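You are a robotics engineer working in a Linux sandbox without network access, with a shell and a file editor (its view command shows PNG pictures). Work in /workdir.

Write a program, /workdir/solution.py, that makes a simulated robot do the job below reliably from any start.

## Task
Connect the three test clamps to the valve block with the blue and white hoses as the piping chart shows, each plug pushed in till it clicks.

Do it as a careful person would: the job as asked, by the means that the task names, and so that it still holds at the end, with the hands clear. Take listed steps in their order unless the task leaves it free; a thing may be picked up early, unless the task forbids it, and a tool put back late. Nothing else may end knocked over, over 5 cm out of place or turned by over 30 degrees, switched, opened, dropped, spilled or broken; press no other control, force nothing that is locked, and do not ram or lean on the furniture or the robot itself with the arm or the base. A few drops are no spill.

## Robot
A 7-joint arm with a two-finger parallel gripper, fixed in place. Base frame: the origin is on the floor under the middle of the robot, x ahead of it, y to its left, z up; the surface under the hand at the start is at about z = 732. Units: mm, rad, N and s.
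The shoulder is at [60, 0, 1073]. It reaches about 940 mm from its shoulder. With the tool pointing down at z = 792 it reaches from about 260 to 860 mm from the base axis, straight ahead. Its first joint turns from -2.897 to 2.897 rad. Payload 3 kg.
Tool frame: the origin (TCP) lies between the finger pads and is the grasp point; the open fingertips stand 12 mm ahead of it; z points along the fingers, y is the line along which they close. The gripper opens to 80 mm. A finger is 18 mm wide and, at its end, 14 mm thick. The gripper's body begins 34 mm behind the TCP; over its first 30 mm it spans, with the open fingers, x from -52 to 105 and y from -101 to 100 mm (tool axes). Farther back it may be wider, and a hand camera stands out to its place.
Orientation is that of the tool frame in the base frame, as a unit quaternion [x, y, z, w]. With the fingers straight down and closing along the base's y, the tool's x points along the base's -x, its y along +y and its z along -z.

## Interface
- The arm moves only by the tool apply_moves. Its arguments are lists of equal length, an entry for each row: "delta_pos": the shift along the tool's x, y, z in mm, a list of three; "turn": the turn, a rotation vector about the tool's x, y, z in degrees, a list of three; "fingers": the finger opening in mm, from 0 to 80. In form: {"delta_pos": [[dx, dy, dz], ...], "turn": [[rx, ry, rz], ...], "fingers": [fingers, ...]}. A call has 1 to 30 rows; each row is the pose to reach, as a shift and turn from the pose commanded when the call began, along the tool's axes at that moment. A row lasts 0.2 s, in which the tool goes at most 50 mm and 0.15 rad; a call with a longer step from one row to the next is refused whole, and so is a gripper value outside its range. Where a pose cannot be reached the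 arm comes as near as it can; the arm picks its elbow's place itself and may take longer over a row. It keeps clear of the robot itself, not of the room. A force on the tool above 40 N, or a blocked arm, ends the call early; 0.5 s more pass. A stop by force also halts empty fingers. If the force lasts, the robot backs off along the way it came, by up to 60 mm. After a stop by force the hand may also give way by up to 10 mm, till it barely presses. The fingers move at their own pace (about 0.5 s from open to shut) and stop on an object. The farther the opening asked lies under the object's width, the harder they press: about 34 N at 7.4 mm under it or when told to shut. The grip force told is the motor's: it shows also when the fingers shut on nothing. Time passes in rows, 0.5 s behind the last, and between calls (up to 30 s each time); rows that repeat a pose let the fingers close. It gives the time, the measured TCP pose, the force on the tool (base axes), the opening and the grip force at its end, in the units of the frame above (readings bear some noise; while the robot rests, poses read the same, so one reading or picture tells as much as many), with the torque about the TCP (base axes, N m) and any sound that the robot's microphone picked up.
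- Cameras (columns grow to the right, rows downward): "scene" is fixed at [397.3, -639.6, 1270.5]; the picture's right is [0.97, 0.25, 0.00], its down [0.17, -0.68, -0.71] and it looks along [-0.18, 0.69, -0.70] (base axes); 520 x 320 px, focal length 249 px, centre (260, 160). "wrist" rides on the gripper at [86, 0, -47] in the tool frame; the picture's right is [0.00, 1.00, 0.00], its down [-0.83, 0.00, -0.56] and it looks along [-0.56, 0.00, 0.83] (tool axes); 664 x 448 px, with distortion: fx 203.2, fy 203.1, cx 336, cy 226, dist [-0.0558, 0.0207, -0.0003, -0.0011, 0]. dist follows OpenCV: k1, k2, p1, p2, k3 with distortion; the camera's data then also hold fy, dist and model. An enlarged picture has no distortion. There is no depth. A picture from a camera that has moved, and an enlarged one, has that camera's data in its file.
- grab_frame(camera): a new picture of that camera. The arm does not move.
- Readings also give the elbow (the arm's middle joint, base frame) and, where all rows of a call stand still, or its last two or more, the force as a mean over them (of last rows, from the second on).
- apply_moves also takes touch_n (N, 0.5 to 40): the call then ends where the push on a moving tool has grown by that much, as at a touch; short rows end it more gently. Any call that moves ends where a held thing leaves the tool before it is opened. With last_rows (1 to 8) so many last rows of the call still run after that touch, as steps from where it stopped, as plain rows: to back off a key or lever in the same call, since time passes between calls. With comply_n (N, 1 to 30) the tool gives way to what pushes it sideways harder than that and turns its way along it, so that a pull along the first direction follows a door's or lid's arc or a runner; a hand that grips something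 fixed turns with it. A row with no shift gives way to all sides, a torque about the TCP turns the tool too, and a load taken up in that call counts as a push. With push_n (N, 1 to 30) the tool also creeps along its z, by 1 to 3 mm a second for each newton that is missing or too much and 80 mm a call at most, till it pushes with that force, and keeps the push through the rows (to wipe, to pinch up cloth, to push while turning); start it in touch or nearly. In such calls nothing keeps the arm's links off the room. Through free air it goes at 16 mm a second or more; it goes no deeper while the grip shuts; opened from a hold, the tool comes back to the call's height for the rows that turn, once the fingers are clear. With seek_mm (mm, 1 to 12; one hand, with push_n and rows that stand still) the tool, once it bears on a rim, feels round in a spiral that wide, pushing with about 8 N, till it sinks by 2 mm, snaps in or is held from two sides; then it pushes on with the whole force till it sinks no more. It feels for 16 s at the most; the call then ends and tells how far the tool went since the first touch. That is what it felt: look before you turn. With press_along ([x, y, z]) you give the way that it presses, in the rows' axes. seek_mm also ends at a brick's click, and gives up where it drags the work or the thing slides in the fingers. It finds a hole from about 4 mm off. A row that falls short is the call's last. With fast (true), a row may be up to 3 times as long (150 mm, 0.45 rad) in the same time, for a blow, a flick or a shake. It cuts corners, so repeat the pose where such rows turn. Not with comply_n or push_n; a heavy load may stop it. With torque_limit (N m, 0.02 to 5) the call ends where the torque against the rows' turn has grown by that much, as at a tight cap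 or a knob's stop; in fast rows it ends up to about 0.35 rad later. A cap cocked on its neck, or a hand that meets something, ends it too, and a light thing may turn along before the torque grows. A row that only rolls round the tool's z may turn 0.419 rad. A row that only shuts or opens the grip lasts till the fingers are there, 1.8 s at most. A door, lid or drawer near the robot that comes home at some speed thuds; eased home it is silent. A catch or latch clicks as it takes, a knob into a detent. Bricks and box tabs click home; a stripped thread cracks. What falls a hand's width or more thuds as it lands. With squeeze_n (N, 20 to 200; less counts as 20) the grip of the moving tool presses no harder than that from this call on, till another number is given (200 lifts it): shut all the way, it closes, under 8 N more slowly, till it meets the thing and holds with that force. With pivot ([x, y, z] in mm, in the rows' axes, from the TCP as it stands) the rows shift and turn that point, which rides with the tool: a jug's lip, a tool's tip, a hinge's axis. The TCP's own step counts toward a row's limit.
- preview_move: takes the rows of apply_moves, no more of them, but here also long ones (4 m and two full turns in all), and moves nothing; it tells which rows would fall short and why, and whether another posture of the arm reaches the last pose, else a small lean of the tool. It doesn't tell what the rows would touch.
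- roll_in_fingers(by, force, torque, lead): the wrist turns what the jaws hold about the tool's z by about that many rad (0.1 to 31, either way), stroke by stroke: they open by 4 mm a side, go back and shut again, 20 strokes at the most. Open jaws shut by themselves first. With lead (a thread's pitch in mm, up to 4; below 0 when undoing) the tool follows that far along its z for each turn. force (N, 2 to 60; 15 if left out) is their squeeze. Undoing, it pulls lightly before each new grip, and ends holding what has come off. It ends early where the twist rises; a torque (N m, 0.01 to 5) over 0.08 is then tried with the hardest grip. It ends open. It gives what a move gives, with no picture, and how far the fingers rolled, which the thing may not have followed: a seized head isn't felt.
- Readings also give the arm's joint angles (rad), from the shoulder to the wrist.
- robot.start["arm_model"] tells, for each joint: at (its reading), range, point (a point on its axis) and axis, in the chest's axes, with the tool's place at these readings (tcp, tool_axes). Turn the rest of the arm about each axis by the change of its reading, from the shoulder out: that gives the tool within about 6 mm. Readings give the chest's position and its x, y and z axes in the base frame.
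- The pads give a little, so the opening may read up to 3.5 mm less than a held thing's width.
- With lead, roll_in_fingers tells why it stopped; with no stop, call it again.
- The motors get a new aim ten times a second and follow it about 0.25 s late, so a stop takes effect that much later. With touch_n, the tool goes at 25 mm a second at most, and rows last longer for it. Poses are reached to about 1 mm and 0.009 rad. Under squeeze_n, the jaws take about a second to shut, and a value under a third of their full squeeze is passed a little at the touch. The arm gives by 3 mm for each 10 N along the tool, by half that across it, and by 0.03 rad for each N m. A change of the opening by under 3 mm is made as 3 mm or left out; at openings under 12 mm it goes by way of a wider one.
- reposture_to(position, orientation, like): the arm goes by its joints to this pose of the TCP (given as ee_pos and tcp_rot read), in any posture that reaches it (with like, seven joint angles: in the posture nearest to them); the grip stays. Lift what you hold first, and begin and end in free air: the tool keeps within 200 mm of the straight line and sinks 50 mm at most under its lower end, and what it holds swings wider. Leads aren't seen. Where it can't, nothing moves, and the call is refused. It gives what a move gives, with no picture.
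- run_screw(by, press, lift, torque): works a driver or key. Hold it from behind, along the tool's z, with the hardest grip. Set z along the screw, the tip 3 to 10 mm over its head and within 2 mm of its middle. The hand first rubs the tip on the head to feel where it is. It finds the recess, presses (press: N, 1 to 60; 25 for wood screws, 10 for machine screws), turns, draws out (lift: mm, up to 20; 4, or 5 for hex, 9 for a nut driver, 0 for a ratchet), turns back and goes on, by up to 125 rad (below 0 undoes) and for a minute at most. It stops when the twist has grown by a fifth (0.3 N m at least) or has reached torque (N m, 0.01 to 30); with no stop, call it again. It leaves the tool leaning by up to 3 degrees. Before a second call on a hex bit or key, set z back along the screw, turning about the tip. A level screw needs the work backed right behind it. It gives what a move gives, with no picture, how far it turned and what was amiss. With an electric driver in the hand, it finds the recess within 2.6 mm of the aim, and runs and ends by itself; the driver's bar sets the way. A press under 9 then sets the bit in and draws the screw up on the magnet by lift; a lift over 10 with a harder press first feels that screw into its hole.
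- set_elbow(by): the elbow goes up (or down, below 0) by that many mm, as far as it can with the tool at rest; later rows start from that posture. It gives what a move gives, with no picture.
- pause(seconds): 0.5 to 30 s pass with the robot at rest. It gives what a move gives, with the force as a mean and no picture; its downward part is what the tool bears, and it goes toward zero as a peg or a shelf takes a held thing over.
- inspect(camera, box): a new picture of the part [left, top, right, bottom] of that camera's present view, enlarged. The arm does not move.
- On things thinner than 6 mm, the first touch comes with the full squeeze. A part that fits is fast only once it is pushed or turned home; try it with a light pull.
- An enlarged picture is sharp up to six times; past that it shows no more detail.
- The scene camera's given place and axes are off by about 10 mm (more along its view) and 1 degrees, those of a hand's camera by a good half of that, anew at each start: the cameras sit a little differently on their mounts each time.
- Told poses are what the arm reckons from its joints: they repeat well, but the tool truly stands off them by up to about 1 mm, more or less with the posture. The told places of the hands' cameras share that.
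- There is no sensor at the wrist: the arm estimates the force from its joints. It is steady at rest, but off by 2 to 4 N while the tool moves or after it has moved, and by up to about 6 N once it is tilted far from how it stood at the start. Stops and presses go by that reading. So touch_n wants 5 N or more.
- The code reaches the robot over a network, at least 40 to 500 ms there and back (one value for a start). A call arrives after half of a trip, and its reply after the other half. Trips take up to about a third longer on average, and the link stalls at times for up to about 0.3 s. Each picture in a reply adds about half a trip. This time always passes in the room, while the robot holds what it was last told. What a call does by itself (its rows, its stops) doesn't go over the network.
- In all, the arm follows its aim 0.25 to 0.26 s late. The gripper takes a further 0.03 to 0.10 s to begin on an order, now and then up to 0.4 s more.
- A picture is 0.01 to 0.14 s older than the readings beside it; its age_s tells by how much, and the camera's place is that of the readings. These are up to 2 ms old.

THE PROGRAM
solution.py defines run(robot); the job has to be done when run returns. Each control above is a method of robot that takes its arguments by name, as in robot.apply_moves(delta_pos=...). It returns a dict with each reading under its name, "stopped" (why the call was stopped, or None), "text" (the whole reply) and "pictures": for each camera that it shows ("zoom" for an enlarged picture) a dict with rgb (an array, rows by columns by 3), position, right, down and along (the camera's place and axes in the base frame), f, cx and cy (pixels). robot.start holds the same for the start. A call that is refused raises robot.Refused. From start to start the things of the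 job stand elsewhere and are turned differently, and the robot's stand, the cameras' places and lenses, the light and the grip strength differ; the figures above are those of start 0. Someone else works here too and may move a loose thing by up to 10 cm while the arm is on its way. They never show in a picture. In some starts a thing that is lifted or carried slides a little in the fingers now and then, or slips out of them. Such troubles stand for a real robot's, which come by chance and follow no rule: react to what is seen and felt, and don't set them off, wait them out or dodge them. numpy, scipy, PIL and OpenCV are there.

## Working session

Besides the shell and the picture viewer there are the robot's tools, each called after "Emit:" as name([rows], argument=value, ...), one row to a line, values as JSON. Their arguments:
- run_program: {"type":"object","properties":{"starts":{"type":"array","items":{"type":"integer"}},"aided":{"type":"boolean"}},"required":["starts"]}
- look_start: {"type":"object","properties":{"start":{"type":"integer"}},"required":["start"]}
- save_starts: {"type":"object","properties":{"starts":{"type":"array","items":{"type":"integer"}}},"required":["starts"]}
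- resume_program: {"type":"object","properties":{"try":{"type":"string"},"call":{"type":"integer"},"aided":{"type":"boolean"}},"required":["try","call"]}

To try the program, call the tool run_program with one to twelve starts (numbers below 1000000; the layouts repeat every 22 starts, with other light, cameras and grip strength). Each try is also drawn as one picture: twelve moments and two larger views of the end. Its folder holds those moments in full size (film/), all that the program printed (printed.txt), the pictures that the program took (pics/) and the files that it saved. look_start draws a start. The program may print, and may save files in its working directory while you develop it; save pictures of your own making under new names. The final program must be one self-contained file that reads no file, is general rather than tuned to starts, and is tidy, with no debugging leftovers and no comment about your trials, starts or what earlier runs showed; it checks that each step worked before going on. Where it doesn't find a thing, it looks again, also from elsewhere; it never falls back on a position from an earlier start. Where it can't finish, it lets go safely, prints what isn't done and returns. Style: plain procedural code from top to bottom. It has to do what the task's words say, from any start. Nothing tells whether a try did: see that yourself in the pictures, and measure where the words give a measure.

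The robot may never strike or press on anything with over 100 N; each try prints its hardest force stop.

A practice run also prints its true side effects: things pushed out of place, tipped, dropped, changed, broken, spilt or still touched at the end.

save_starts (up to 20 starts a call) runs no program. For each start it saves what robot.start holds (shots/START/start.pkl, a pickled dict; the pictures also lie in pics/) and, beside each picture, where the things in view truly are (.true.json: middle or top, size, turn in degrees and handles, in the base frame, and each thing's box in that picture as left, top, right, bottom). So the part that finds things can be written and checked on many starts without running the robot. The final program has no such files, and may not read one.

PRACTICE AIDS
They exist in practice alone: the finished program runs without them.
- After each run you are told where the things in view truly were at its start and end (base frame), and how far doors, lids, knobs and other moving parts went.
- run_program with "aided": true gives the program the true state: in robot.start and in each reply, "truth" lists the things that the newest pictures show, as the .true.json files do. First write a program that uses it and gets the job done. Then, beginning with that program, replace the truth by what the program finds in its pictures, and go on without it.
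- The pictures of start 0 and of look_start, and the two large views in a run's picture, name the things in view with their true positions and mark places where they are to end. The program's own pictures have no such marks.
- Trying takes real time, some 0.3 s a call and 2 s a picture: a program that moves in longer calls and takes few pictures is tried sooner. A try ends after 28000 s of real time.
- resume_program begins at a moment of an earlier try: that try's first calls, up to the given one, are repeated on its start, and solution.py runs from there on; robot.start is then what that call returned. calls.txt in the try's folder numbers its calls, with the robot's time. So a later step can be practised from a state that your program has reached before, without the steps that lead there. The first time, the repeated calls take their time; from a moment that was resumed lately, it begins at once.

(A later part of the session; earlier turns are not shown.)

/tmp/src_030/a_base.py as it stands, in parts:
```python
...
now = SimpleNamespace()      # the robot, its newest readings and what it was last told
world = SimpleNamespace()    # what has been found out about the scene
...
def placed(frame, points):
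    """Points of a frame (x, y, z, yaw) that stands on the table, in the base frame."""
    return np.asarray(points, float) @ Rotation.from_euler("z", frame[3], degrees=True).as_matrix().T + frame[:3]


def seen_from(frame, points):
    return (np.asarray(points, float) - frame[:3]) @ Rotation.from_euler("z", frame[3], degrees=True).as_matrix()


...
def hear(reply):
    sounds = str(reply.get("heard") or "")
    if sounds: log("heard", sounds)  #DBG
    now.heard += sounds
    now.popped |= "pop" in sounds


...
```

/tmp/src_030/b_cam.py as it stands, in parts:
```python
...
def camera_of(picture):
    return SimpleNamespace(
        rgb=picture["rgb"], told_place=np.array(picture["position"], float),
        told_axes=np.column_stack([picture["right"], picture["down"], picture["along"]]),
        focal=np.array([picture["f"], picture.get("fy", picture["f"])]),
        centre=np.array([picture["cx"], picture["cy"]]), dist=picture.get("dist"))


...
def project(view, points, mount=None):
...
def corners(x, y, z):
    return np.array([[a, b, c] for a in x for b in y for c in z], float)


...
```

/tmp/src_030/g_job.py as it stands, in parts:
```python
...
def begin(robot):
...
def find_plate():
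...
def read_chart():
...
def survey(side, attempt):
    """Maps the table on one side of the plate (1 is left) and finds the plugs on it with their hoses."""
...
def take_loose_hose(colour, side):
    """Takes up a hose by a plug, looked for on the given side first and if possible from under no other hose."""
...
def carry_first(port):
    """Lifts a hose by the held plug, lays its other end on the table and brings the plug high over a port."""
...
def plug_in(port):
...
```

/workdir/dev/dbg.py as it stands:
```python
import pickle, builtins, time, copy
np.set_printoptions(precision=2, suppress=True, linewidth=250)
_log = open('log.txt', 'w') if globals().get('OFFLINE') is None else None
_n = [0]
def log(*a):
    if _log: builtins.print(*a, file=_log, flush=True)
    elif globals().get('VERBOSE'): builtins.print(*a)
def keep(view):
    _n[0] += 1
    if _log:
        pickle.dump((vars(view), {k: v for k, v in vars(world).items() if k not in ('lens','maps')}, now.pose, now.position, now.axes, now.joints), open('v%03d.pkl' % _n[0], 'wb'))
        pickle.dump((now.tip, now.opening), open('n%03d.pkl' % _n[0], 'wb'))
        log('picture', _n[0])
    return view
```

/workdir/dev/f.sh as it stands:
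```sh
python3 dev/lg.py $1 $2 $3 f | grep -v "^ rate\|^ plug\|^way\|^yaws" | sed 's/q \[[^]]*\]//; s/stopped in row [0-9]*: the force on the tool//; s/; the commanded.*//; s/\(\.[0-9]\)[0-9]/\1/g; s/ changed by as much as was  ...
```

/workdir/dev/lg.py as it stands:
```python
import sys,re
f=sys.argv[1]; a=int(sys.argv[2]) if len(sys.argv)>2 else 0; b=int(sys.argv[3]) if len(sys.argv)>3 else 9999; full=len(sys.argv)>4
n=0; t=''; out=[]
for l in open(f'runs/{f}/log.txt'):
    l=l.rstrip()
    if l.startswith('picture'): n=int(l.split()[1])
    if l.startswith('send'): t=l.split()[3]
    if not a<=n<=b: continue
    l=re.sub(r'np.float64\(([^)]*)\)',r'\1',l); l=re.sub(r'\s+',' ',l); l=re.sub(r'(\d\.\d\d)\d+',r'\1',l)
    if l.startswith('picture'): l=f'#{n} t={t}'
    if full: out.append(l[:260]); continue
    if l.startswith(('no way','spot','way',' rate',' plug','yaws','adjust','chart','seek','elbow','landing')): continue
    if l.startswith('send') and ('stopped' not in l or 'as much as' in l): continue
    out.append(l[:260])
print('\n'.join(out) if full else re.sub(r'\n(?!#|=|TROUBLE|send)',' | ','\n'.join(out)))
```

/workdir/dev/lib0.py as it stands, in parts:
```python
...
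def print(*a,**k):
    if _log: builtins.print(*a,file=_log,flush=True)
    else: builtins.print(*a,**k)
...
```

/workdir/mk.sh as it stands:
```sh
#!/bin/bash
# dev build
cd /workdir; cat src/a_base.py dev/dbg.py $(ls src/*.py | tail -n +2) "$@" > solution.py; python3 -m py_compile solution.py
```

```bash
cd /workdir; python3 dev/lg.py 030_start7 48 52 f | grep -v "^yaws" | sed 's/q \[[^]]*\]//; s/stopped in row [0-9]*: the force on the tool//; s/; the commanded.*//; s/\(\.[0-9]\)[0-9]/\1/g' | cut -c1-150 | head -70; ls runs/030_start7/pics | head -5; ls dev
```

```text
#48 t=499.4
held 39.9 -0.0 -7.3 (-7.1) lean -2.9 clear 0.7 width 14.6
send 13 t 502.9 to [174.9 440.5 830.6 290.0 -42.1 0. ] err [-0.0 -0.5 0.5] F [0.7 1.2 0.9] w 14.6 
send 4 t 504.6 to [174.9 440.5 816.6 290.0 -42.1 0. ] err [0.3 0.3 4.6] F [-0.7 1.3 3.4] w 14.6   changed by as much as was asked
depth 3.3
send 6 t 506.5 to [175.3 440.9 809.1 -69.9 -42.1 0. ] err [ 0.2 -0.4 5.3] F [-2.4 -0.0 17.2] w 14.6 
depth 10.1 [-3. -1. 16.] rock 0 torque -0.0
heard snap
send 3 t 507.7 to [174.4 440.5 806.1 -69.9 -42.1 0. ] err [ 1.1 -0.1 3.8] F [-1.4 0.3 14.7] w 14.6  snap
depth 14.6 [-2. -1. 14.] at rock 0 snap
send 1 t 508.6 to [174.4 440.5 805.0 -69.9 -42.1 0. ] err [ 1. -0.1 4.9] F [-0.4 -1.8 19.2] w 14.6 
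send 1 t 509.5 to [175.4 440.4 810. -69.9 -42.1 0. ] err [0.1 0. 0. ] F [-0.3 2.3 3.7] w 14.6 
send 3 t 511.3 to [175.4 440.4 810. -69.9 -42.1 0. ] err [0.1 0.2 0.4] F [-0.8 1.9 1.7] w 28.4 
send 21 t 520.0 to [192.5 393.2 985.6 -69.9 -42.1 0. ] err [ 0.4 -1.6 -1.0] F [-1.2 1. -0.2] w 28.6 
===== X IN 2B white X IN
way 8 of 24 cost 2.8 step 0.3 margin 0.2 ends [ 0.9 0.5 0.6 1.2 -0.1 1.6 0.7]
send 21 t 524.9 to [ 156.8 639.7 1132.6 -134.9 15.7 0. ] err [ 0.4 -1.8 -0.5] F [-2.1 -1.3 0.6 ] w 28.6 
elbow 526.7 [1.3 0.4 0.0 1.2 0.1 1.6 0.6 ] [ 0.1 -0.3 0.1] None
#49 t=524.9
doubts []
way 4 of 12 cost 0.2 step 0.0 margin 1.1 ends [1.3 0.3 0.0 1.3 0.0 1.4 0.6]
send 11 t 530.2 to [ 152.4 649.7 1146.4 -134.9 5.2 0. ] err [-0.1 0.0 -0.0] F [-0.8 -1.0 1.2] w 28.6 
#50 t=530.2
doubts []
spot [ 70. 310. 16.3] 0.5
way 291 of 576 cost 27.2 step 0.3 margin 0.4 ends [ 1.7 0.9 -0.3 1.6 0.4 0.6 -0.5]
drawout 295.0
send 26 t 537.6 to [223.3 428.3 880.7 -19.9 -46. 0. ] err [-0.3 0.8 -0.5] F [-1.2 0.0 0.6] w 38.6 
send 10 t 542.1 to [154.8 453.2 828.6 340.0 -46. 0. ] err [-0.9 0.6 -0.3] F [-0.4 -1.2 1.2] w 38.6 
send 3 t 543.6 to [154.8 453.2 828.6 340.0 -46. 0. ] err [-0.8 0.2 -0.2] F [-0.8 -2.0 0.7] w 4.9 
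#51 t=543.6
send 30 t 548.5 to [121.6 673.6 893.4 296.2 -10.8 0. ] err [ 40.5 -177.4 -1.0] F [ 2.5 -5.9 -4.5] w 4.8   changed by as much as was asked
TROUBLE the hose in port X IN did not run freely
send 3 t 551.9 to [162.2 496.2 892.4 -27.0 -41.4 -0.2 ] err [ 0.7 -0.8 -0.7] F [ 0.9 -2.6 -2.9] w 28.7 
send 12 t 554.4 to [176.7 488.6 985.6 -27.0 -41.4 -0.2 ] err [ 1.9 -0.7 -73.0] F [ 3.5 -3.5 -7.2] w 28.7   changed by as much as was asked
send 3 t 556.8 to [184.9 482.1 900.2 -28.1 -41.1 -1.5] err [-1.8 0.6 1.1] F [-0.3 -0.7 0.3] w 28.7 
HOOKED [ 3.6 -3.3 -7.1 -0.1 0.2 -0.0] [ 3.9 -2.5 -7.4] [ 0.0 0.2 -0.2] 35.7 24.8
send 23 t 563.2 to [224.6 460.9 985.6 -28.1 15. 0. ] err [ -0.6 -0.5 -30.4] F [ 1.3 -1. -6. ] w 29.1   changed by as much as was asked
send 3 t 565.6 to [227.2 455.5 941.3 -27.9 15.4 0.4] err [-0.5 1.0 2.5] F [-0.7 -2.4 0.1] w 28.9 
HOOKED [ 1.4 -2.1 -6. 0.0 -0.1 0.0] [ 2.1 0.3 -6.1] [-0.2 0.0 -0.2] -19.1 50.8
send 11 t 567.9 to [165.4 488.4 985.6 -27.9 15.4 0.4] err [ 36.1 -20.2 -41.1] F [ 2.4 -1.4 -4.7] w 28.7   changed by as much as was asked
send 3 t 570.3 to [208.0 464.4 931.5 -28.4 15.6 0.0] err [-0.3 0.3 1.9] F [-0.2 -0.8 0.2] w 28.9 
HOOKED [ 2.4 -1.4 -4.8 -0.1 0.0 -0.0] [ 2.6 -0.5 -5.0] [-0.1 0.0 -0.0] -1.0 27.2
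send 11 t 574.4 to [247.6 443.0 985.6 -28.4 15. 0. ] err [-0.4 -0.0 1.8] F [-0.9 0.1 0.8] w 28.7 
===== X IN 2B white X IN
way 2 of 24 cost 1.7 step 0.1 margin 0.6 ends [ 1.5 0.4 -0.2 1.2 0.2 1.6 0.5]
send 22 t 579.5 to [ 156.8 639.7 1132.6 -134.9 15.7 0. ] err [-1.7 -1. 3.4] F [-1. -1.3 -0.0] w 28.7 
#52 t=579.5
 plug white [-25.4 212.6 8. ] yaw 134 score 2.1 len 250 False inf
doubts [1.2]
 rate [-25.4 212.6 8. ] 0 room -27.6 clutter 0.4 0
 rate [-25.4 212.6 8. ] -14 room -22.8 clutter 0.4 0
 rate [-25.4 212.6 8. ] 14 room -25.7 clutter 0.5 0
 rate [-25.4 212.6 8. ] -28 room -25.5 clutter 0.3 0
 rate [-25.4 212.6 8. ] 28 room -13.7 clutter 0.5 0
spot [ 40. 350. 16.3] 0.0
no way miss 0.2 []
no way miss 0.2 []
no way miss 0.0 []
no way miss 8.5e-05 [(-4, 56, 1.2), (-4, 56, 1.2), (-4, 56, 1.2), (-4, 56, 1.2), (-4, 56, 1.2)]
no way miss 0.1 []
no way miss 2.2e-05 [(-4, 56, 1.2), (-4, 56, 1.2), (-4, 56, 1.2), (-4, 56, 1.2), (-4, 56, 1.2)]
no way miss 2.2e-05 [(-5, 56, 1.2), (-5, 56, 1.2), (-5, 56, 1.2), (-5, 56, 1.2), (-5, 56, 1.2)]
no way miss 2.2e-05 [(-4, 56, 1.2), (-4, 56, 1.2), (-4, 56, 1.2), (-4, 56, 1.2), (-4, 56, 1.2)]
no way miss 0.2 []
no way miss 0.0 []
spot [ 40. 330. 16.3] 0.5
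way 292 of 576 cost 26.9 step 0.3 margin 0.6 ends [ 1.8 0.8 -0.3 1.7 0.5 0.6 -0.7]
drawout 295.0
send 26 t 588.6 to [223.3 428.3 880.7 -19.9 -46. 0. ] err [-0.3 1.2 1.8] F [-1.7 0.2 -0.4] w 38.8 
000_scene.json
000_scene.png
000_wrist.json
000_wrist.png
002_wrist.json
cal0.pkl
dbg.py
e1.py
e10.py
e11.py
e2.py
e3.py
e4.py
e5.py
e6.py
e7.py
e8.py
e9.py
f.sh
fake.py
geo1.py
lc.py
lg.py
lib0.py
mont.py
mv.py
off.py
rect.py
resume.py
s1.py
t1.py
t10.py
t11.py
t12.py
t13.py
t14.py
t15.py
t16.py
t17.py
t18.py
t2.py
t3.py
t4.py
t5.py
t6.py
t7.py
t8.py
t9.py
```

```bash
cd /workdir; cat dev/mv.py; python3 dev/mv.py v/a.png 3 0.6 runs/030_start7/v0{49,50,51,52,53,54}.pkl
```

```text
import sys,pickle,cv2,numpy as np,re
out,cols,sc=sys.argv[1],int(sys.argv[2]),float(sys.argv[3]); ims=[]
for f in sys.argv[4:]:
    im=cv2.imread(f) if f.endswith('png') else pickle.load(open(f,'rb'))[0]['rgb'][...,::-1]
    im=cv2.resize(im,None,fx=sc,fy=sc,interpolation=cv2.INTER_AREA if sc<1 else cv2.INTER_CUBIC)
    cv2.putText(im,re.sub(r'.*start|\.p..','',f),(3,14),0,.5,(0,255,255),1); ims.append(im)
h=max(i.shape[0] for i in ims); w=max(i.shape[1] for i in ims)
M=np.zeros((h*-(-len(ims)//cols),w*cols,3),np.uint8)
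for k,i in enumerate(ims): M[k//cols*h:k//cols*h+i.shape[0],k%cols*w:k%cols*w+i.shape[1]]=i
cv2.imwrite(out,M)
```

View /workdir/v/a.png

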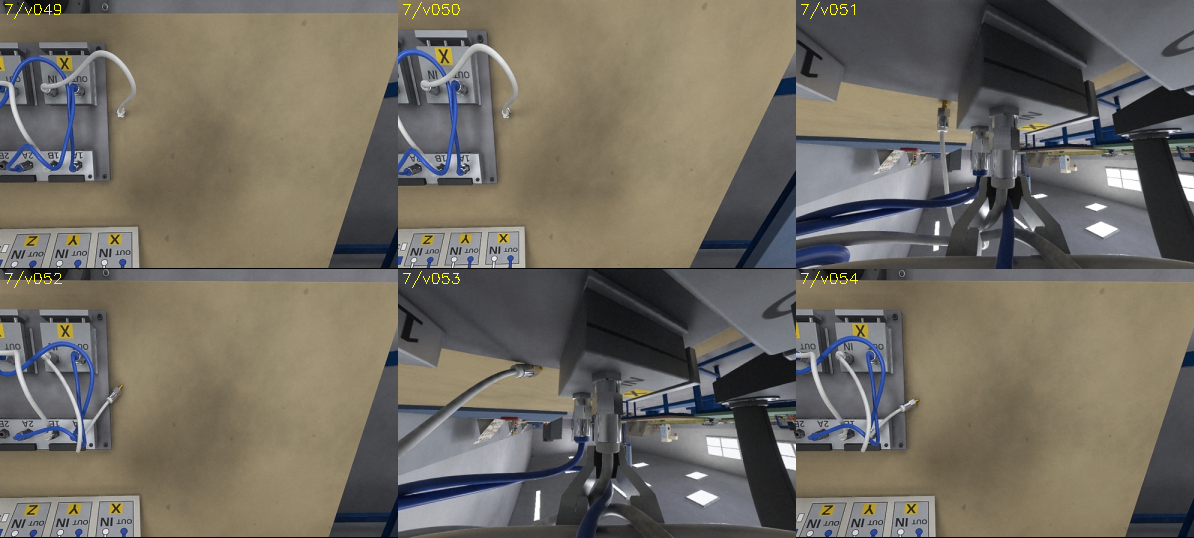

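```bash
cd /workdir; cat > dev/t19.py <<'E'
import re,sys,glob,numpy as np
P={n:(67,y) for n,y in zip(("1A","1B","2A","2B","3A","3B"),(124,76,24,-24,-76,-124))}; P.update({n:(-67,y) for n,y in zip(("X OUT","X IN","Y OUT","Y IN","Z OUT","Z IN"),(142,94,24,-24,-94,-142))})
rows=[]
for f in sorted(sum([glob.glob(f'runs/{r}_*/log.txt') for r in sys.argv[1:]],[])):
    L=open(f).read().split('\n'); first=None; n=0
    for i,l in enumerate(L):
        if l.startswith('picture'): n=int(l.split()[1])
        if l.startswith('first'): w=l.split(); first=[float(w[1])%360,(float(w[3])+180)%360-180,0]
        if l.startswith('HOOKED') and first: first[2]+=1
        if l.startswith('=====') and not l.endswith('None') and first:
            port=next(p for p in P if l.endswith(p)); col='blue' if 'blue' in l else 'white'; pl=[]
            for j in range(i,len(L)):
                if L[j].startswith('  plug '+col): v=re.findall(r'-?[\d.]+',L[j]); pl.append((float(v[0]),float(v[1]),float(v[3]),L[j].split()[-2]))
                if L[j].startswith('doubts'): d=[float(x) for x in re.findall(r'[\d.]+',L[j])]; break
            c=[p for p in pl if np.hypot(p[0]-P[port][0],p[1]-P[port][1])<410]
            c=[p for p in c if p[3]=='False'] or c
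            rows.append((port,f[5:-8],n+1,'yaw %d trail %d hooks %d'%tuple(first),[(int(p[0]),int(p[1]),'y%d'%p[2],'r%d'%np.hypot(p[0]-P[port][0],p[1]-P[port][1])) for p in c][:2],d[:2])); first=None
for r in sorted(rows): print(*r)
E
python3 dev/t19.py 030 | tr -d "'"
```

```text
1A 030_start0 13 yaw 245 trail 115 hooks 0 [(76, 373, y116, r249)] [1.2, 4.7]
1A 030_start5 12 yaw 245 trail 115 hooks 0 [(202, 124, y15, r135), (-50, 341, y143, r246)] [1.81, 3.2]
1A 030_start5 72 yaw 320 trail 90 hooks 0 [(24, 319, y67, r200)] [0.93]
1A 030_start7 12 yaw 300 trail 97 hooks 0 [(175, 87, y-37, r113), (199, 121, y-36, r132)] [2.19, 3.2]
1A 030_start8 12 yaw 245 trail 102 hooks 0 [(112, 245, y-3, r129), (48, 411, y84, r288)] [0.54, 3.2]
1B 030_start0 24 yaw 245 trail 100 hooks 2 [(51, 353, y114, r278)] [0.37]
1B 030_start5 23 yaw 245 trail 95 hooks 0 [(72, 212, y16, r136)] [1.2]
1B 030_start7 26 yaw 244 trail 90 hooks 0 [(70, 350, y111, r274)] [0.12]
1B 030_start7 87 yaw 330 trail 92 hooks 0 [] []
1B 030_start7 124 yaw 244 trail 90 hooks 0 [(-26, 251, y83, r198), (33, 89, y-46, r36)] [1.2, 3.2]
1B 030_start8 25 yaw 245 trail 105 hooks 0 [(24, 327, y124, r255)] [0.36]
X IN 030_start0 47 yaw 290 trail 90 hooks 1 [(-71, 349, y71, r255)] [0.17]
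X IN 030_start5 51 yaw 290 trail 90 hooks 0 [] []
X IN 030_start7 49 yaw 244 trail 90 hooks 0 [] []
X IN 030_start7 148 yaw 290 trail 90 hooks 0 [(-28, 293, y103, r203)] [0.82]
X IN 030_start8 53 yaw 290 trail 90 hooks 0 [(-80, 378, y91, r284)] [0.2]
X OUT 030_start0 35 yaw 235 trail 90 hooks 0 [(-26, 368, y111, r230)] [0.65]
X OUT 030_start5 40 yaw 290 trail 90 hooks 6 [(-72, 336, y172, r194)] [0.78]
X OUT 030_start7 37 yaw 249 trail 90 hooks 0 [(-14, 380, y102, r244)] [0.65]
X OUT 030_start8 42 yaw 235 trail 90 hooks 0 [(-46, 413, y105, r272)] [0.24]
Z IN 030_start0 78 yaw 225 trail -48 hooks 0 [(43, -216, y-84, r133)] [1.16]
Z IN 030_start5 109 yaw 330 trail -95 hooks 0 [(-153, -394, y-108, r266)] [0.74]
Z IN 030_start8 75 yaw 225 trail -53 hooks 0 [(110, -221, y-68, r194)] [1.1]
Z OUT 030_start0 57 yaw 205 trail -70 hooks 0 [(-10, -248, y-94, r164)] [1.17]
Z OUT 030_start5 95 yaw 315 trail -95 hooks 0 [(-135, -226, y-74, r149)] [1.2]
Z OUT 030_start7 159 yaw 239 trail -60 hooks 0 [] []
Z OUT 030_start8 63 yaw 205 trail -67 hooks 0 [(52, -281, y-98, r222)] [0.67]
```

```bash
cd /workdir; cat src/b_cam.py | sed -n 1,81p; cat dev/off.py
```

```text
# ---------------------------------------------------------------- pictures

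def camera_of(picture):
    return SimpleNamespace(
        rgb=picture["rgb"], told_place=np.array(picture["position"], float),
        told_axes=np.column_stack([picture["right"], picture["down"], picture["along"]]),
        focal=np.array([picture["f"], picture.get("fy", picture["f"])]),
        centre=np.array([picture["cx"], picture["cy"]]), dist=picture.get("dist"))


def true_pose(view, mount=None):
    """Place and axes of the hand camera, allowing for how it sits on its mount."""
    mount = world.mount if mount is None else mount
    return view.told_place + view.told_axes @ mount[:3], view.told_axes @ Rotation.from_rotvec(mount[3:]).as_matrix()


def project(view, points, mount=None):
    place, axes = true_pose(view, mount)
    local = (np.asarray(points, float) - place) @ axes
    xy = local[..., :2] / np.maximum(local[..., 2:], 1.0)
    if view.dist is not None:
        r2 = np.minimum((xy ** 2).sum(-1, keepdims=True), 4.0)
        xy = xy * (1 + view.dist[0] * r2 + view.dist[1] * r2 ** 2)
    return view.centre + view.focal * xy


def top_view(view, origin, yaw, size, scale):
    """The picture laid flat on a level plane: rows run along the yaw, columns to its left. Also each pixel's place."""
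    along, across = ((np.arange(int(s * scale)) - (int(s * scale) - 1) / 2) / scale for s in size)
    places = origin + along[:, None, None] * heading(yaw) + across[None, :, None] * heading(yaw + 90.0)
    return sample(view, places), places


def sample(view, places):
    pixels = (project(view, places) - 0.5).astype(np.float32)
    return cv2.remap(view.rgb, pixels[..., 0], pixels[..., 1], cv2.INTER_LINEAR).astype(np.float32)


def hand_camera(position, axes):
    return SimpleNamespace(**{**vars(world.lens), "told_place": position + axes @ world.lens.told_place,
                              "told_axes": axes @ world.lens.told_axes})


def hand_picture(reply, name):
    hear(reply)
    return keep(camera_of(reply["pictures"][name]))  #DBG
    return camera_of(reply["pictures"][name])


def take_picture(points=None):
    """A picture of the hand camera: the whole view, or enlarged to take in the given points."""
    if points is None:
        return hand_picture(now.robot.grab_frame(camera="wrist"), "wrist")
    pixels = project(hand_camera(now.position, now.axes), points)
    limit = np.array(world.lens.rgb.shape[1::-1])
    low, high = np.clip(pixels.min(0), 0, limit - 20), np.clip(pixels.max(0), 20, limit)
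    box = [int(v) for v in (*low, *np.maximum(high, low + 20))]
    return hand_picture(now.robot.inspect(camera="wrist", box=box), "zoom")


def viewing_pose(place, yaw, pitch):
    """The pose that puts the hand camera at a place; at a pitch of 34 it looks straight down."""
    pose = np.array([0, 0, 0, yaw, pitch, 0.0])
    pose[:3] = place - axes_of(pose) @ world.lens.told_place
    return pose


def corners(x, y, z):
    return np.array([[a, b, c] for a in x for b in y for c in z], float)


def blobs(mask, places, scale):
    """Centre, area and places of each patch of a mask."""
    labels, count = ndimage.label(mask)
    found = []
    for k, box in enumerate(ndimage.find_objects(labels), 1):
        points = places[box][labels[box] == k]
        found.append((points.mean(0), len(points) / scale ** 2, points))
    return found
import glob,pickle,sys
def load(parts=None,verbose=True):
    g={'OFFLINE':1,'VERBOSE':verbose,'__name__':'sol'}
    fs=sorted(glob.glob('/workdir/src/*.py')); fs.insert(1,'/workdir/dev/dbg.py')
    for f in fs: exec(compile(open(f).read(),f,'exec'),g)
    return g
def view_of(g,f):
    v,w,pose,pos,axes,q=pickle.load(open(f,'rb'))
    for k,x in w.items(): setattr(g['world'],k,x)
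    n=g['now']; n.pose,n.position,n.axes,n.joints=pose,pos,axes,q
    return g['SimpleNamespace'](**v)
```

```bash
cd /workdir; cat > dev/film.py <<'E'

_send=send; _k=[0]; _on=[0]
def snap(tag=''):
    sc=camera_of(now.robot.start["pictures"]["scene"]) if not hasattr(now,'scene') else now.scene
    now.scene=sc
    px=project(sc,placed(world.plate,corners((-170,170),_span,(0,330))),np.zeros(6))
    lo,hi=np.clip(px.min(0),0,(500,300)),np.clip(px.max(0),20,(520,320))
    r=now.robot.inspect(camera="scene",box=[int(v) for v in (*lo,*hi)]); hear(r)
    _k[0]+=1; cv2.imwrite('s%03d.png'%_k[0],r["pictures"]["zoom"]["rgb"][...,::-1]); log('snap',_k[0],tag,seen_from(world.plate,now.position))
_span=(-50,450)
def send(rows,**o):
    if not _on[0]: return _send(rows,**o)
    rows=np.asarray(rows,float)
    for a in range(0,len(rows),_on[0]):
        p=now.position.copy()
        ok=_send(rows[a:a+_on[0]],**o)
        if np.linalg.norm(now.position-p)>25: snap()
        if not ok: return False
    return True
E
cat > /tmp/tail.py <<'E'
def run(robot):
    begin(robot); find_plate(); world.lines=read_chart()
    take_loose_hose('blue',1)
    _on[0]=6
    carry_first('1A'); plug_in('1A'); _on[0]=0
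    survey(1,0); snap()
E
./mk.sh dev/film.py /tmp/tail.py
```

```text
(no output)
```

Emit:
run_program(starts=[5,8])

```text
start 5: the program ran to its end; ended at 91 s after 62 calls; force stops 0; side effects: none; picture: runs/031_start5/film.png
truly, at the start (base frame, mm): blue test hose middle [523.0, 298.0, 724.0]; blue hose plug middle [577.0, 259.0, 728.0], turned -161.0 degrees; blue hose plug middle [587.0, 218.0, 728.0], turned -168.0 degrees; blue test hose middle [362.0, 516.0, 724.0]; blue hose plug middle [468.0, 557.0, 728.0], turned -170.0 degrees; blue hose plug middle [475.0, 515.0, 728.0], turned -171.0 degrees; blue test hose middle [344.0, -205.0, 724.0]; blue hose plug middle [457.0, -208.0, 728.0], turned 168.0 degrees; blue hose plug middle [449.0, -249.0, 728.0], turned 168.0 degrees; white test hose middle [471.0, 469.0, 724.0]; white hose plug middle [587.0, 451.0, 728.0], turned 142.0 degrees; white hose plug middle [561.0, 418.0, 728.0], turned 141.0 degrees; white test hose middle [474.0, -103.0, 724.0]; white hose plug middle [583.0, -76.0, 728.0], turned 152.0 degrees; white hose plug middle [562.0, -112.0, 728.0], turned 148.0 degrees; white test hose middle [326.0, -391.0, 724.0]
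truly, at the end (base frame, mm): blue test hose middle [523.0, 298.0, 724.0]; blue hose plug middle [577.0, 259.0, 728.0], turned -161.0 degrees; blue hose plug middle [587.0, 218.0, 728.0], turned -168.0 degrees; blue test hose middle [489.0, 356.0, 798.0]; blue hose plug middle [472.0, 224.0, 783.0], turned -112.0 degrees; blue hose plug middle [406.0, 496.0, 734.0], turned 120.0 degrees; blue test hose middle [344.0, -205.0, 724.0]; blue hose plug middle [457.0, -208.0, 728.0], turned 168.0 degrees; blue hose plug middle [449.0, -249.0, 728.0], turned 168.0 degrees; white test hose middle [471.0, 468.0, 724.0]; white hose plug middle [587.0, 451.0, 728.0], turned 142.0 degrees; white hose plug middle [561.0, 418.0, 728.0], turned 140.0 degrees; white test hose middle [474.0, -103.0, 724.0]; white hose plug middle [583.0, -76.0, 728.0], turned 152.0 degrees; white hose plug middle [562.0, -112.0, 728.0], turned 148.0 degrees; white test hose middle [326.0, -391.0, 724.0]

start 8: the program ran to its end; ended at 117 s after 64 calls; force stops 0; side effects: none; picture: runs/031_start8/film.png
truly, at the start (base frame, mm): blue test hose middle [584.0, 231.0, 724.0]; blue hose plug middle [696.0, 247.0, 728.0], turned 177.0 degrees; blue hose plug middle [694.0, 205.0, 728.0], turned 177.0 degrees; blue test hose middle [626.0, 410.0, 724.0]; blue hose plug middle [734.0, 442.0, 728.0], turned -174.0 degrees; blue hose plug middle [739.0, 401.0, 728.0], turned -174.0 degrees; blue test hose middle [611.0, -312.0, 726.0]; blue hose plug middle [720.0, -288.0, 728.0], turned 2.0 degrees; blue hose plug middle [725.0, -329.0, 728.0], turned -179.0 degrees; white test hose middle [564.0, 318.0, 724.0]; white hose plug middle [676.0, 345.0, 728.0], turned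 -175.0 degrees; white hose plug middle [674.0, 308.0, 728.0], turned -177.0 degrees; white test hose middle [622.0, -259.0, 726.0]; white hose plug middle [721.0, -202.0, 728.0], turned -161.0 degrees; white hose plug middle [734.0, -242.0, 728.0], turned -157.0 degrees; white test hose middle [713.0, -456.0, 724.0]
truly, at the end (base frame, mm): blue test hose middle [584.0, 231.0, 724.0]; blue hose plug middle [696.0, 247.0, 728.0], turned 177.0 degrees; blue hose plug middle [694.0, 205.0, 728.0], turned 177.0 degrees; blue test hose middle [639.0, 244.0, 817.0]; blue hose plug middle [664.0, 381.0, 730.0], turned 12.0 degrees; blue hose plug middle [672.0, 124.0, 783.0], turned -112.0 degrees; blue test hose middle [611.0, -312.0, 726.0]; blue hose plug middle [720.0, -288.0, 728.0], turned 2.0 degrees; blue hose plug middle [725.0, -329.0, 728.0], turned -179.0 degrees; white test hose middle [564.0, 318.0, 724.0]; white hose plug middle [676.0, 345.0, 728.0], turned -175.0 degrees; white hose plug middle [674.0, 308.0, 728.0], turned -177.0 degrees; white test hose middle [622.0, -259.0, 726.0]; white hose plug middle [721.0, -202.0, 728.0], turned -161.0 degrees; white hose plug middle [734.0, -242.0, 728.0], turned -157.0 degrees; white test hose middle [713.0, -456.0, 724.0]
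```

```bash
cd /workdir; grep "^snap\|^first" runs/031_start8/log.txt | tr -s ' ' | tr '\n' ';'; python3 dev/mv.py v/a.png 5 0.45 $(ls runs/031_start8/s0*.png | tail -n 20); python3 -c "
import cv2; print(cv2.imread('v/a.png').shape)"
```

```text
first 245.0 trail 102.85500750994754;snap 1 [ 86.1 383.59 151.66];snap 2 [ 51.57 365.25 248.36];snap 3 [ 18.05 345.62 344.06];snap 4 [-18.75 346.57 420.16];snap 5 [ 13.86 343.5 304.66];snap 6 [ 44.65 222.63 233.76];snap 7 [ 63.68 116.8 199.86];snap 8 [ 62.89 115.1 107.36];snap 9 [ 45.73 79.93 103.76];snap 10 [ 36.2 60.89 149.96];snap 11 [ 36.9 61.29 207.36];snap 12 [ 37. 61.79 264.86];snap 13 [ 21.9 234.43 418.26];(432, 1170, 3)
```

View /workdir/v/a.png

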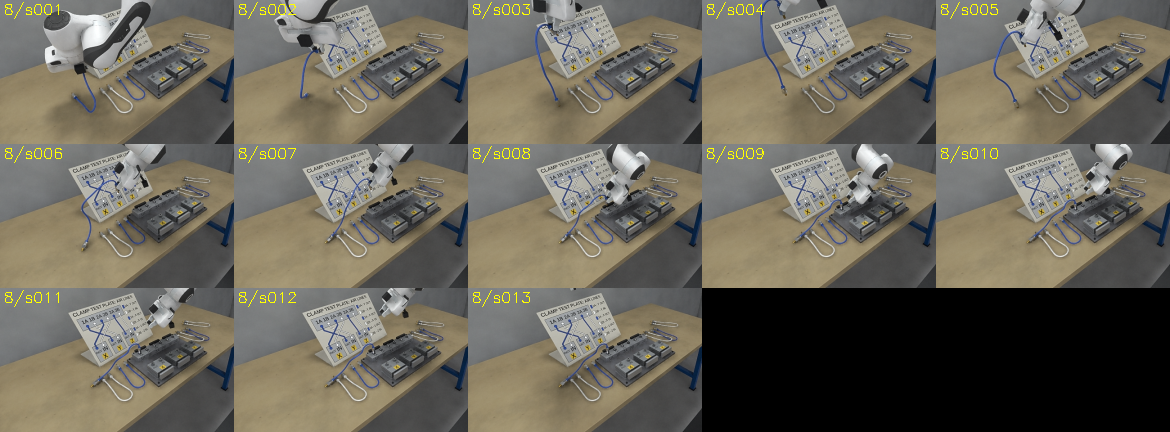

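```bash
cd /workdir; python3 dev/mv.py v/a.png 3 0.62 runs/030_start{8,5,7}/v012.pkl runs/030_start5/v023.pkl runs/030_start0/v0{57,78}.pkl runs/030_start5/v095.pkl runs/030_start7/v159.pkl runs/030_start5/v051.pkl; dev/f.sh 030_start8 10 11 130
```

```text
#10 t=51.3
held 37.7 0.1 -4.6 (-8.6) lean 0.3 clear 0.8 width 14.4
first 245.0 trail 102.9
send 27 t 58.6 to [ 577.2 363.8 1140.8 244.7 -43. 0. ] err [ 0.1 -0.2 0.0] F [ 0.7 -0.5 1.0] w 14.4 
send 17 t 62.9 to [668.9 115.7 920.8 244.7 -43. 0. ] err [ 0.3 -0.1 -0.0] F [ 0.6 0.1 -1.3] w 14.4 
#11 t=62.9
held 38.7 -0.2 -13.0 (-9.0) lean 5.0 clear 0.8 width 14.4
send 9 t 66.4 to [666.7 112.1 817.8 244.7 -46.0 0. ] err [ 1.0 0.6 -0.3] F [ 0.9 -0.0 0.6] w 14.4 
send 4 t 68.4 to [666.7 112.1 803.8 244.7 -46.0 0. ] err [0.3 1.2 3.3] F [0. 2.4 3.6] w 14.4  TOUCH
depth 4.6
send 5 t 70.3 to [ 667.1 113.3 796.3 -115.2 -46.0 0. ] err [0.7 0.2 5.7] F [-1.0 3.4 16.5] w 14.4 
depth 9.7 [-2. 3. 16.] rock 0 torque -0.0
send 3 t 71.8 to [ 666.5 114.2 793.3 -115.2 -46.0 0. ] err [ 1.0 -0.1 7.1] F [-1.3 2.8 17.9] w 14.4 
depth 11.3 [-2. 3. 17.] rock 0 torque 0.0
heard snap
send 3 t 73.3 to [ 665.9 115.1 790.3 -115.2 -46.0 0. ] err [ 1.6 -0.9 5.3] F [ 1.2 0.6 14.9] w 14.4  snap
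depth 16.1 [ 0. 1. 14.] at rock 0 snap
send 1 t 74.5 to [ 665.9 115.1 790.7 -115.2 -46.0 0. ] err [ 1.5 -0.8 4.9] F [ 3. 0.9 14.1] w 14.4 
send 1 t 75.6 to [ 667.4 114.3 795.7 -115.2 -46.0 0. ] err [0.2 0. 0. ] F [-0.3 0.8 3.4] w 14.4 
send 3 t 78.2 to [ 667.4 114.3 795.7 -115.2 -46.0 0. ] err [0.2 0. 0. ] F [ 1.1 -0.2 -0.4] w 29.4 
send 23 t 87.8 to [ 644.4 65.5 985.8 -115.2 -46.0 0. ] err [ 0.4 -0.9 -0.8] F [ 0.5 0.7 -0.2] w 29.4 
===== 1A Y OUT blue 1A
send 20 t 92.8 to [ 627.6 234.2 1138.9 -180.2 10.6 0. ] err [ 0.7 -1. -0.2] F [-1.3 0.4 -0.6] w 29.4 
elbow 94.9 [0.3 0.2 0.0 1.4 0.0 1.5 0.3] [0.0 0.1 0.3] None
```

View /workdir/v/a.png

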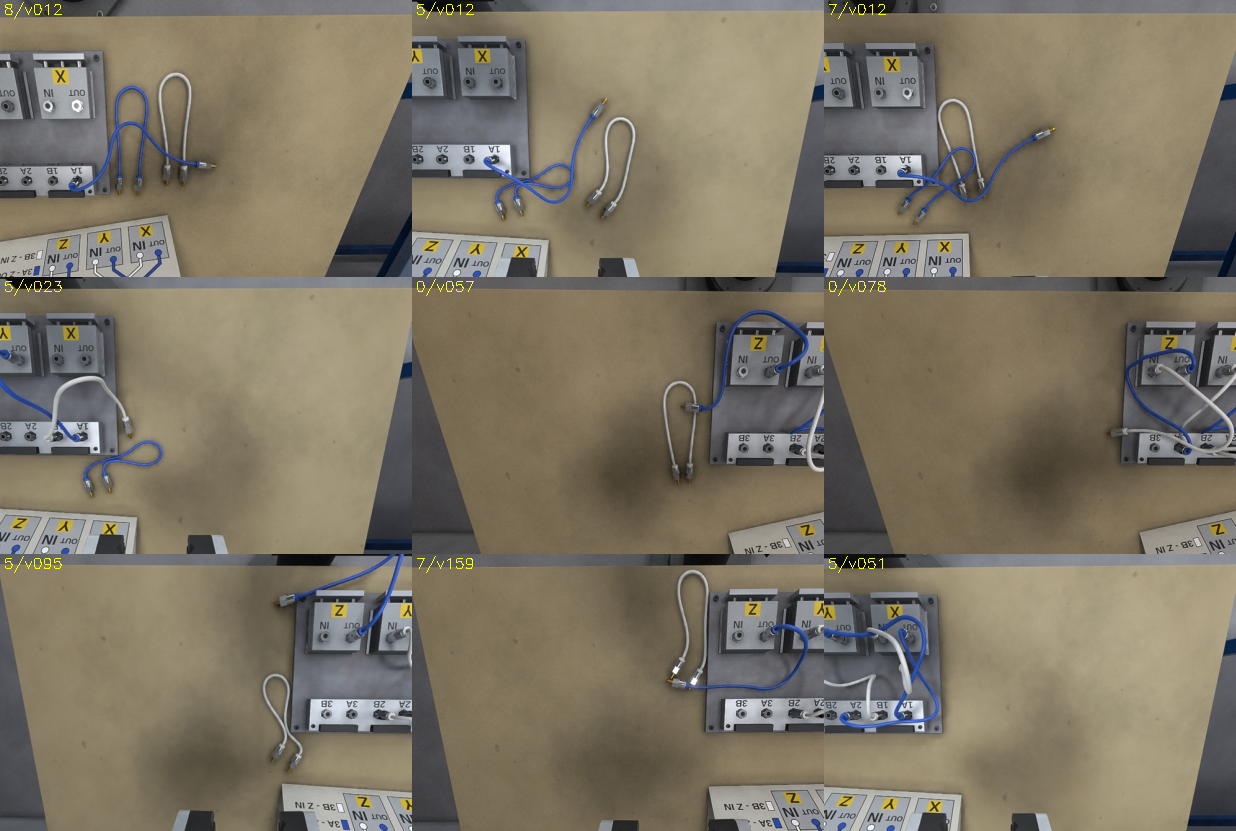

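```bash
cd /workdir; cat > /tmp/tail.py <<'E'
_span=(-400,50)
def run(robot):
    begin(robot); find_plate(); world.lines=read_chart()
    world.plugged={'1A','1B','2A','2B','X IN','X OUT','Y IN','Y OUT'}
    take_loose_hose('blue',-1)
    _on[0]=6
    carry_first('Z OUT'); plug_in('Z OUT'); _on[0]=0
    survey(-1,0); snap()
E
./mk.sh dev/film.py /tmp/tail.py
```

```text
(no output)
```

Emit:
run_program(starts=[0,7])

```text
start 0: the program ran to its end; ended at 96 s after 62 calls; force stops 0; side effects: none; picture: runs/032_start0/film.png
truly, at the start (base frame, mm): blue test hose middle [443.0, 248.0, 724.0]; blue hose plug middle [557.0, 248.0, 728.0], turned 170.0 degrees; blue hose plug middle [549.0, 207.0, 728.0], turned 170.0 degrees; blue test hose middle [443.0, 411.0, 725.0]; blue hose plug middle [542.0, 467.0, 728.0], turned -162.0 degrees; blue hose plug middle [554.0, 429.0, 729.0], turned -62.0 degrees; blue test hose middle [706.0, -250.0, 729.0]; blue hose plug middle [807.0, -201.0, 728.0], turned 162.0 degrees; blue hose plug middle [793.0, -241.0, 728.0], turned 156.0 degrees; white test hose middle [575.0, 394.0, 724.0]; white hose plug middle [677.0, 344.0, 728.0], turned 144.0 degrees; white hose plug middle [652.0, 310.0, 728.0], turned 144.0 degrees; white test hose middle [579.0, -260.0, 724.0]; white hose plug middle [688.0, -227.0, 728.0], turned -172.0 degrees; white hose plug middle [692.0, -268.0, 728.0], turned -176.0 degrees; white test hose middle [641.0, -385.0, 724.0]
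truly, at the end (base frame, mm): blue test hose middle [443.0, 248.0, 724.0]; blue hose plug middle [557.0, 248.0, 728.0], turned 170.0 degrees; blue hose plug middle [549.0, 207.0, 728.0], turned 170.0 degrees; blue test hose middle [443.0, 411.0, 725.0]; blue hose plug middle [542.0, 467.0, 728.0], turned -162.0 degrees; blue hose plug middle [554.0, 429.0, 729.0], turned -62.0 degrees; blue test hose middle [417.0, -117.0, 774.0]; blue hose plug middle [488.0, -94.0, 794.0], turned -151.0 degrees; blue hose plug middle [469.0, -228.0, 729.0], turned -57.0 degrees; white test hose middle [575.0, 394.0, 724.0]; white hose plug middle [677.0, 344.0, 728.0], turned 144.0 degrees; white hose plug middle [652.0, 310.0, 728.0], turned 144.0 degrees; white test hose middle [578.0, -259.0, 724.0]; white hose plug middle [688.0, -226.0, 728.0], turned -173.0 degrees; white hose plug middle [686.0, -247.0, 728.0], turned -158.0 degrees; white test hose middle [641.0, -385.0, 724.0]

start 7: the program ran to its end; ended at 94 s after 65 calls; force stops 0; side effects: none; picture: runs/032_start7/film.png
truly, at the start (base frame, mm): blue test hose middle [212.0, 630.0, 732.0]; blue hose plug middle [319.0, 652.0, 728.0], turned -166.0 degrees; blue hose plug middle [326.0, 610.0, 728.0], turned -168.0 degrees; blue test hose middle [-103.0, 735.0, 724.0]; blue hose plug middle [-13.0, 805.0, 728.0], turned -153.0 degrees; blue hose plug middle [6.0, 768.0, 728.0], turned -153.0 degrees; blue test hose middle [502.0, 322.0, 724.0]; blue hose plug middle [545.0, 430.0, 728.0], turned -139.0 degrees; blue hose plug middle [573.0, 399.0, 728.0], turned -139.0 degrees; white test hose middle [135.0, 600.0, 724.0]; white hose plug middle [172.0, 707.0, 728.0],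 turned -120.0 degrees; white hose plug middle [208.0, 686.0, 728.0], turned -121.0 degrees; white test hose middle [355.0, 199.0, 724.0]; white hose plug middle [437.0, 282.0, 728.0], turned -170.0 degrees; white hose plug middle [447.0, 241.0, 728.0], turned -167.0 degrees; white test hose middle [610.0, 194.0, 724.0]
truly, at the end (base frame, mm): blue test hose middle [212.0, 630.0, 732.0]; blue hose plug middle [319.0, 652.0, 728.0], turned -166.0 degrees; blue hose plug middle [326.0, 610.0, 728.0], turned -168.0 degrees; blue test hose middle [-103.0, 735.0, 724.0]; blue hose plug middle [-13.0, 805.0, 728.0], turned -153.0 degrees; blue hose plug middle [6.0, 768.0, 728.0], turned -153.0 degrees; blue test hose middle [332.0, 377.0, 773.0]; blue hose plug middle [460.0, 305.0, 731.0], turned 29.0 degrees; blue hose plug middle [306.0, 314.0, 794.0], turned -95.0 degrees; white test hose middle [135.0, 600.0, 724.0]; white hose plug middle [172.0, 707.0, 728.0], turned -120.0 degrees; white hose plug middle [208.0, 686.0, 728.0], turned -121.0 degrees; white test hose middle [355.0, 199.0, 724.0]; white hose plug middle [437.0, 282.0, 728.0], turned -162.0 degrees; white hose plug middle [447.0, 241.0, 728.0], turned -167.0 degrees; white test hose middle [610.0, 194.0, 724.0]
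```

```bash
cd /workdir; for s in 0 7; do grep "^snap\|^first" runs/032_start$s/log.txt | sed 's/\.[0-9]*//g' | tr -s ' ' | tr '\n' ';'; echo; done; python3 dev/mv.py v/a.png 5 0.47 $(ls runs/032_start0/s0*.png | tail -n 11|head -10) $(ls runs/032_start7/s0*.png | tail -n 11 | head -10)
```

```text
first 205 trail -90;snap 1 [ 187 -185 198];snap 2 [ 142 -173 317];snap 3 [ 110 -165 405];snap 4 [ 47 -232 419];snap 5 [ -58 -356 420];snap 6 [ -75 -377 420];snap 7 [ -75 -334 304];snap 8 [ -76 -205 233];snap 9 [-76 -97 199];snap 10 [-75 -97 116];snap 11 [-106 -111 121];snap 12 [-124 -120 170];snap 13 [-124 -120 227];snap 14 [-124 -119 264];snap 15 [ 58 -250 410];
first 220 trail -60;snap 1 [ 165 -222 112 ];snap 2 [ 166 -223 163 ];snap 3 [ 166 -222 213 ];snap 4 [ 165 -222 264 ];snap 5 [ 166 -223 315 ];snap 6 [ 150 -239 418 ];snap 7 [ 66 -341 419 ];snap 8 [ 43 -304 303 ];snap 9 [ -19 -192 232 ];snap 10 [-74 -98 199 ];snap 11 [-72 -99 117 ];snap 12 [ -97 -120 123 ];snap 13 [-111 -132 171 ];snap 14 [-111 -131 227 ];snap 15 [-111 -132 264 ];snap 16 [ 92 -270 404 ];
```

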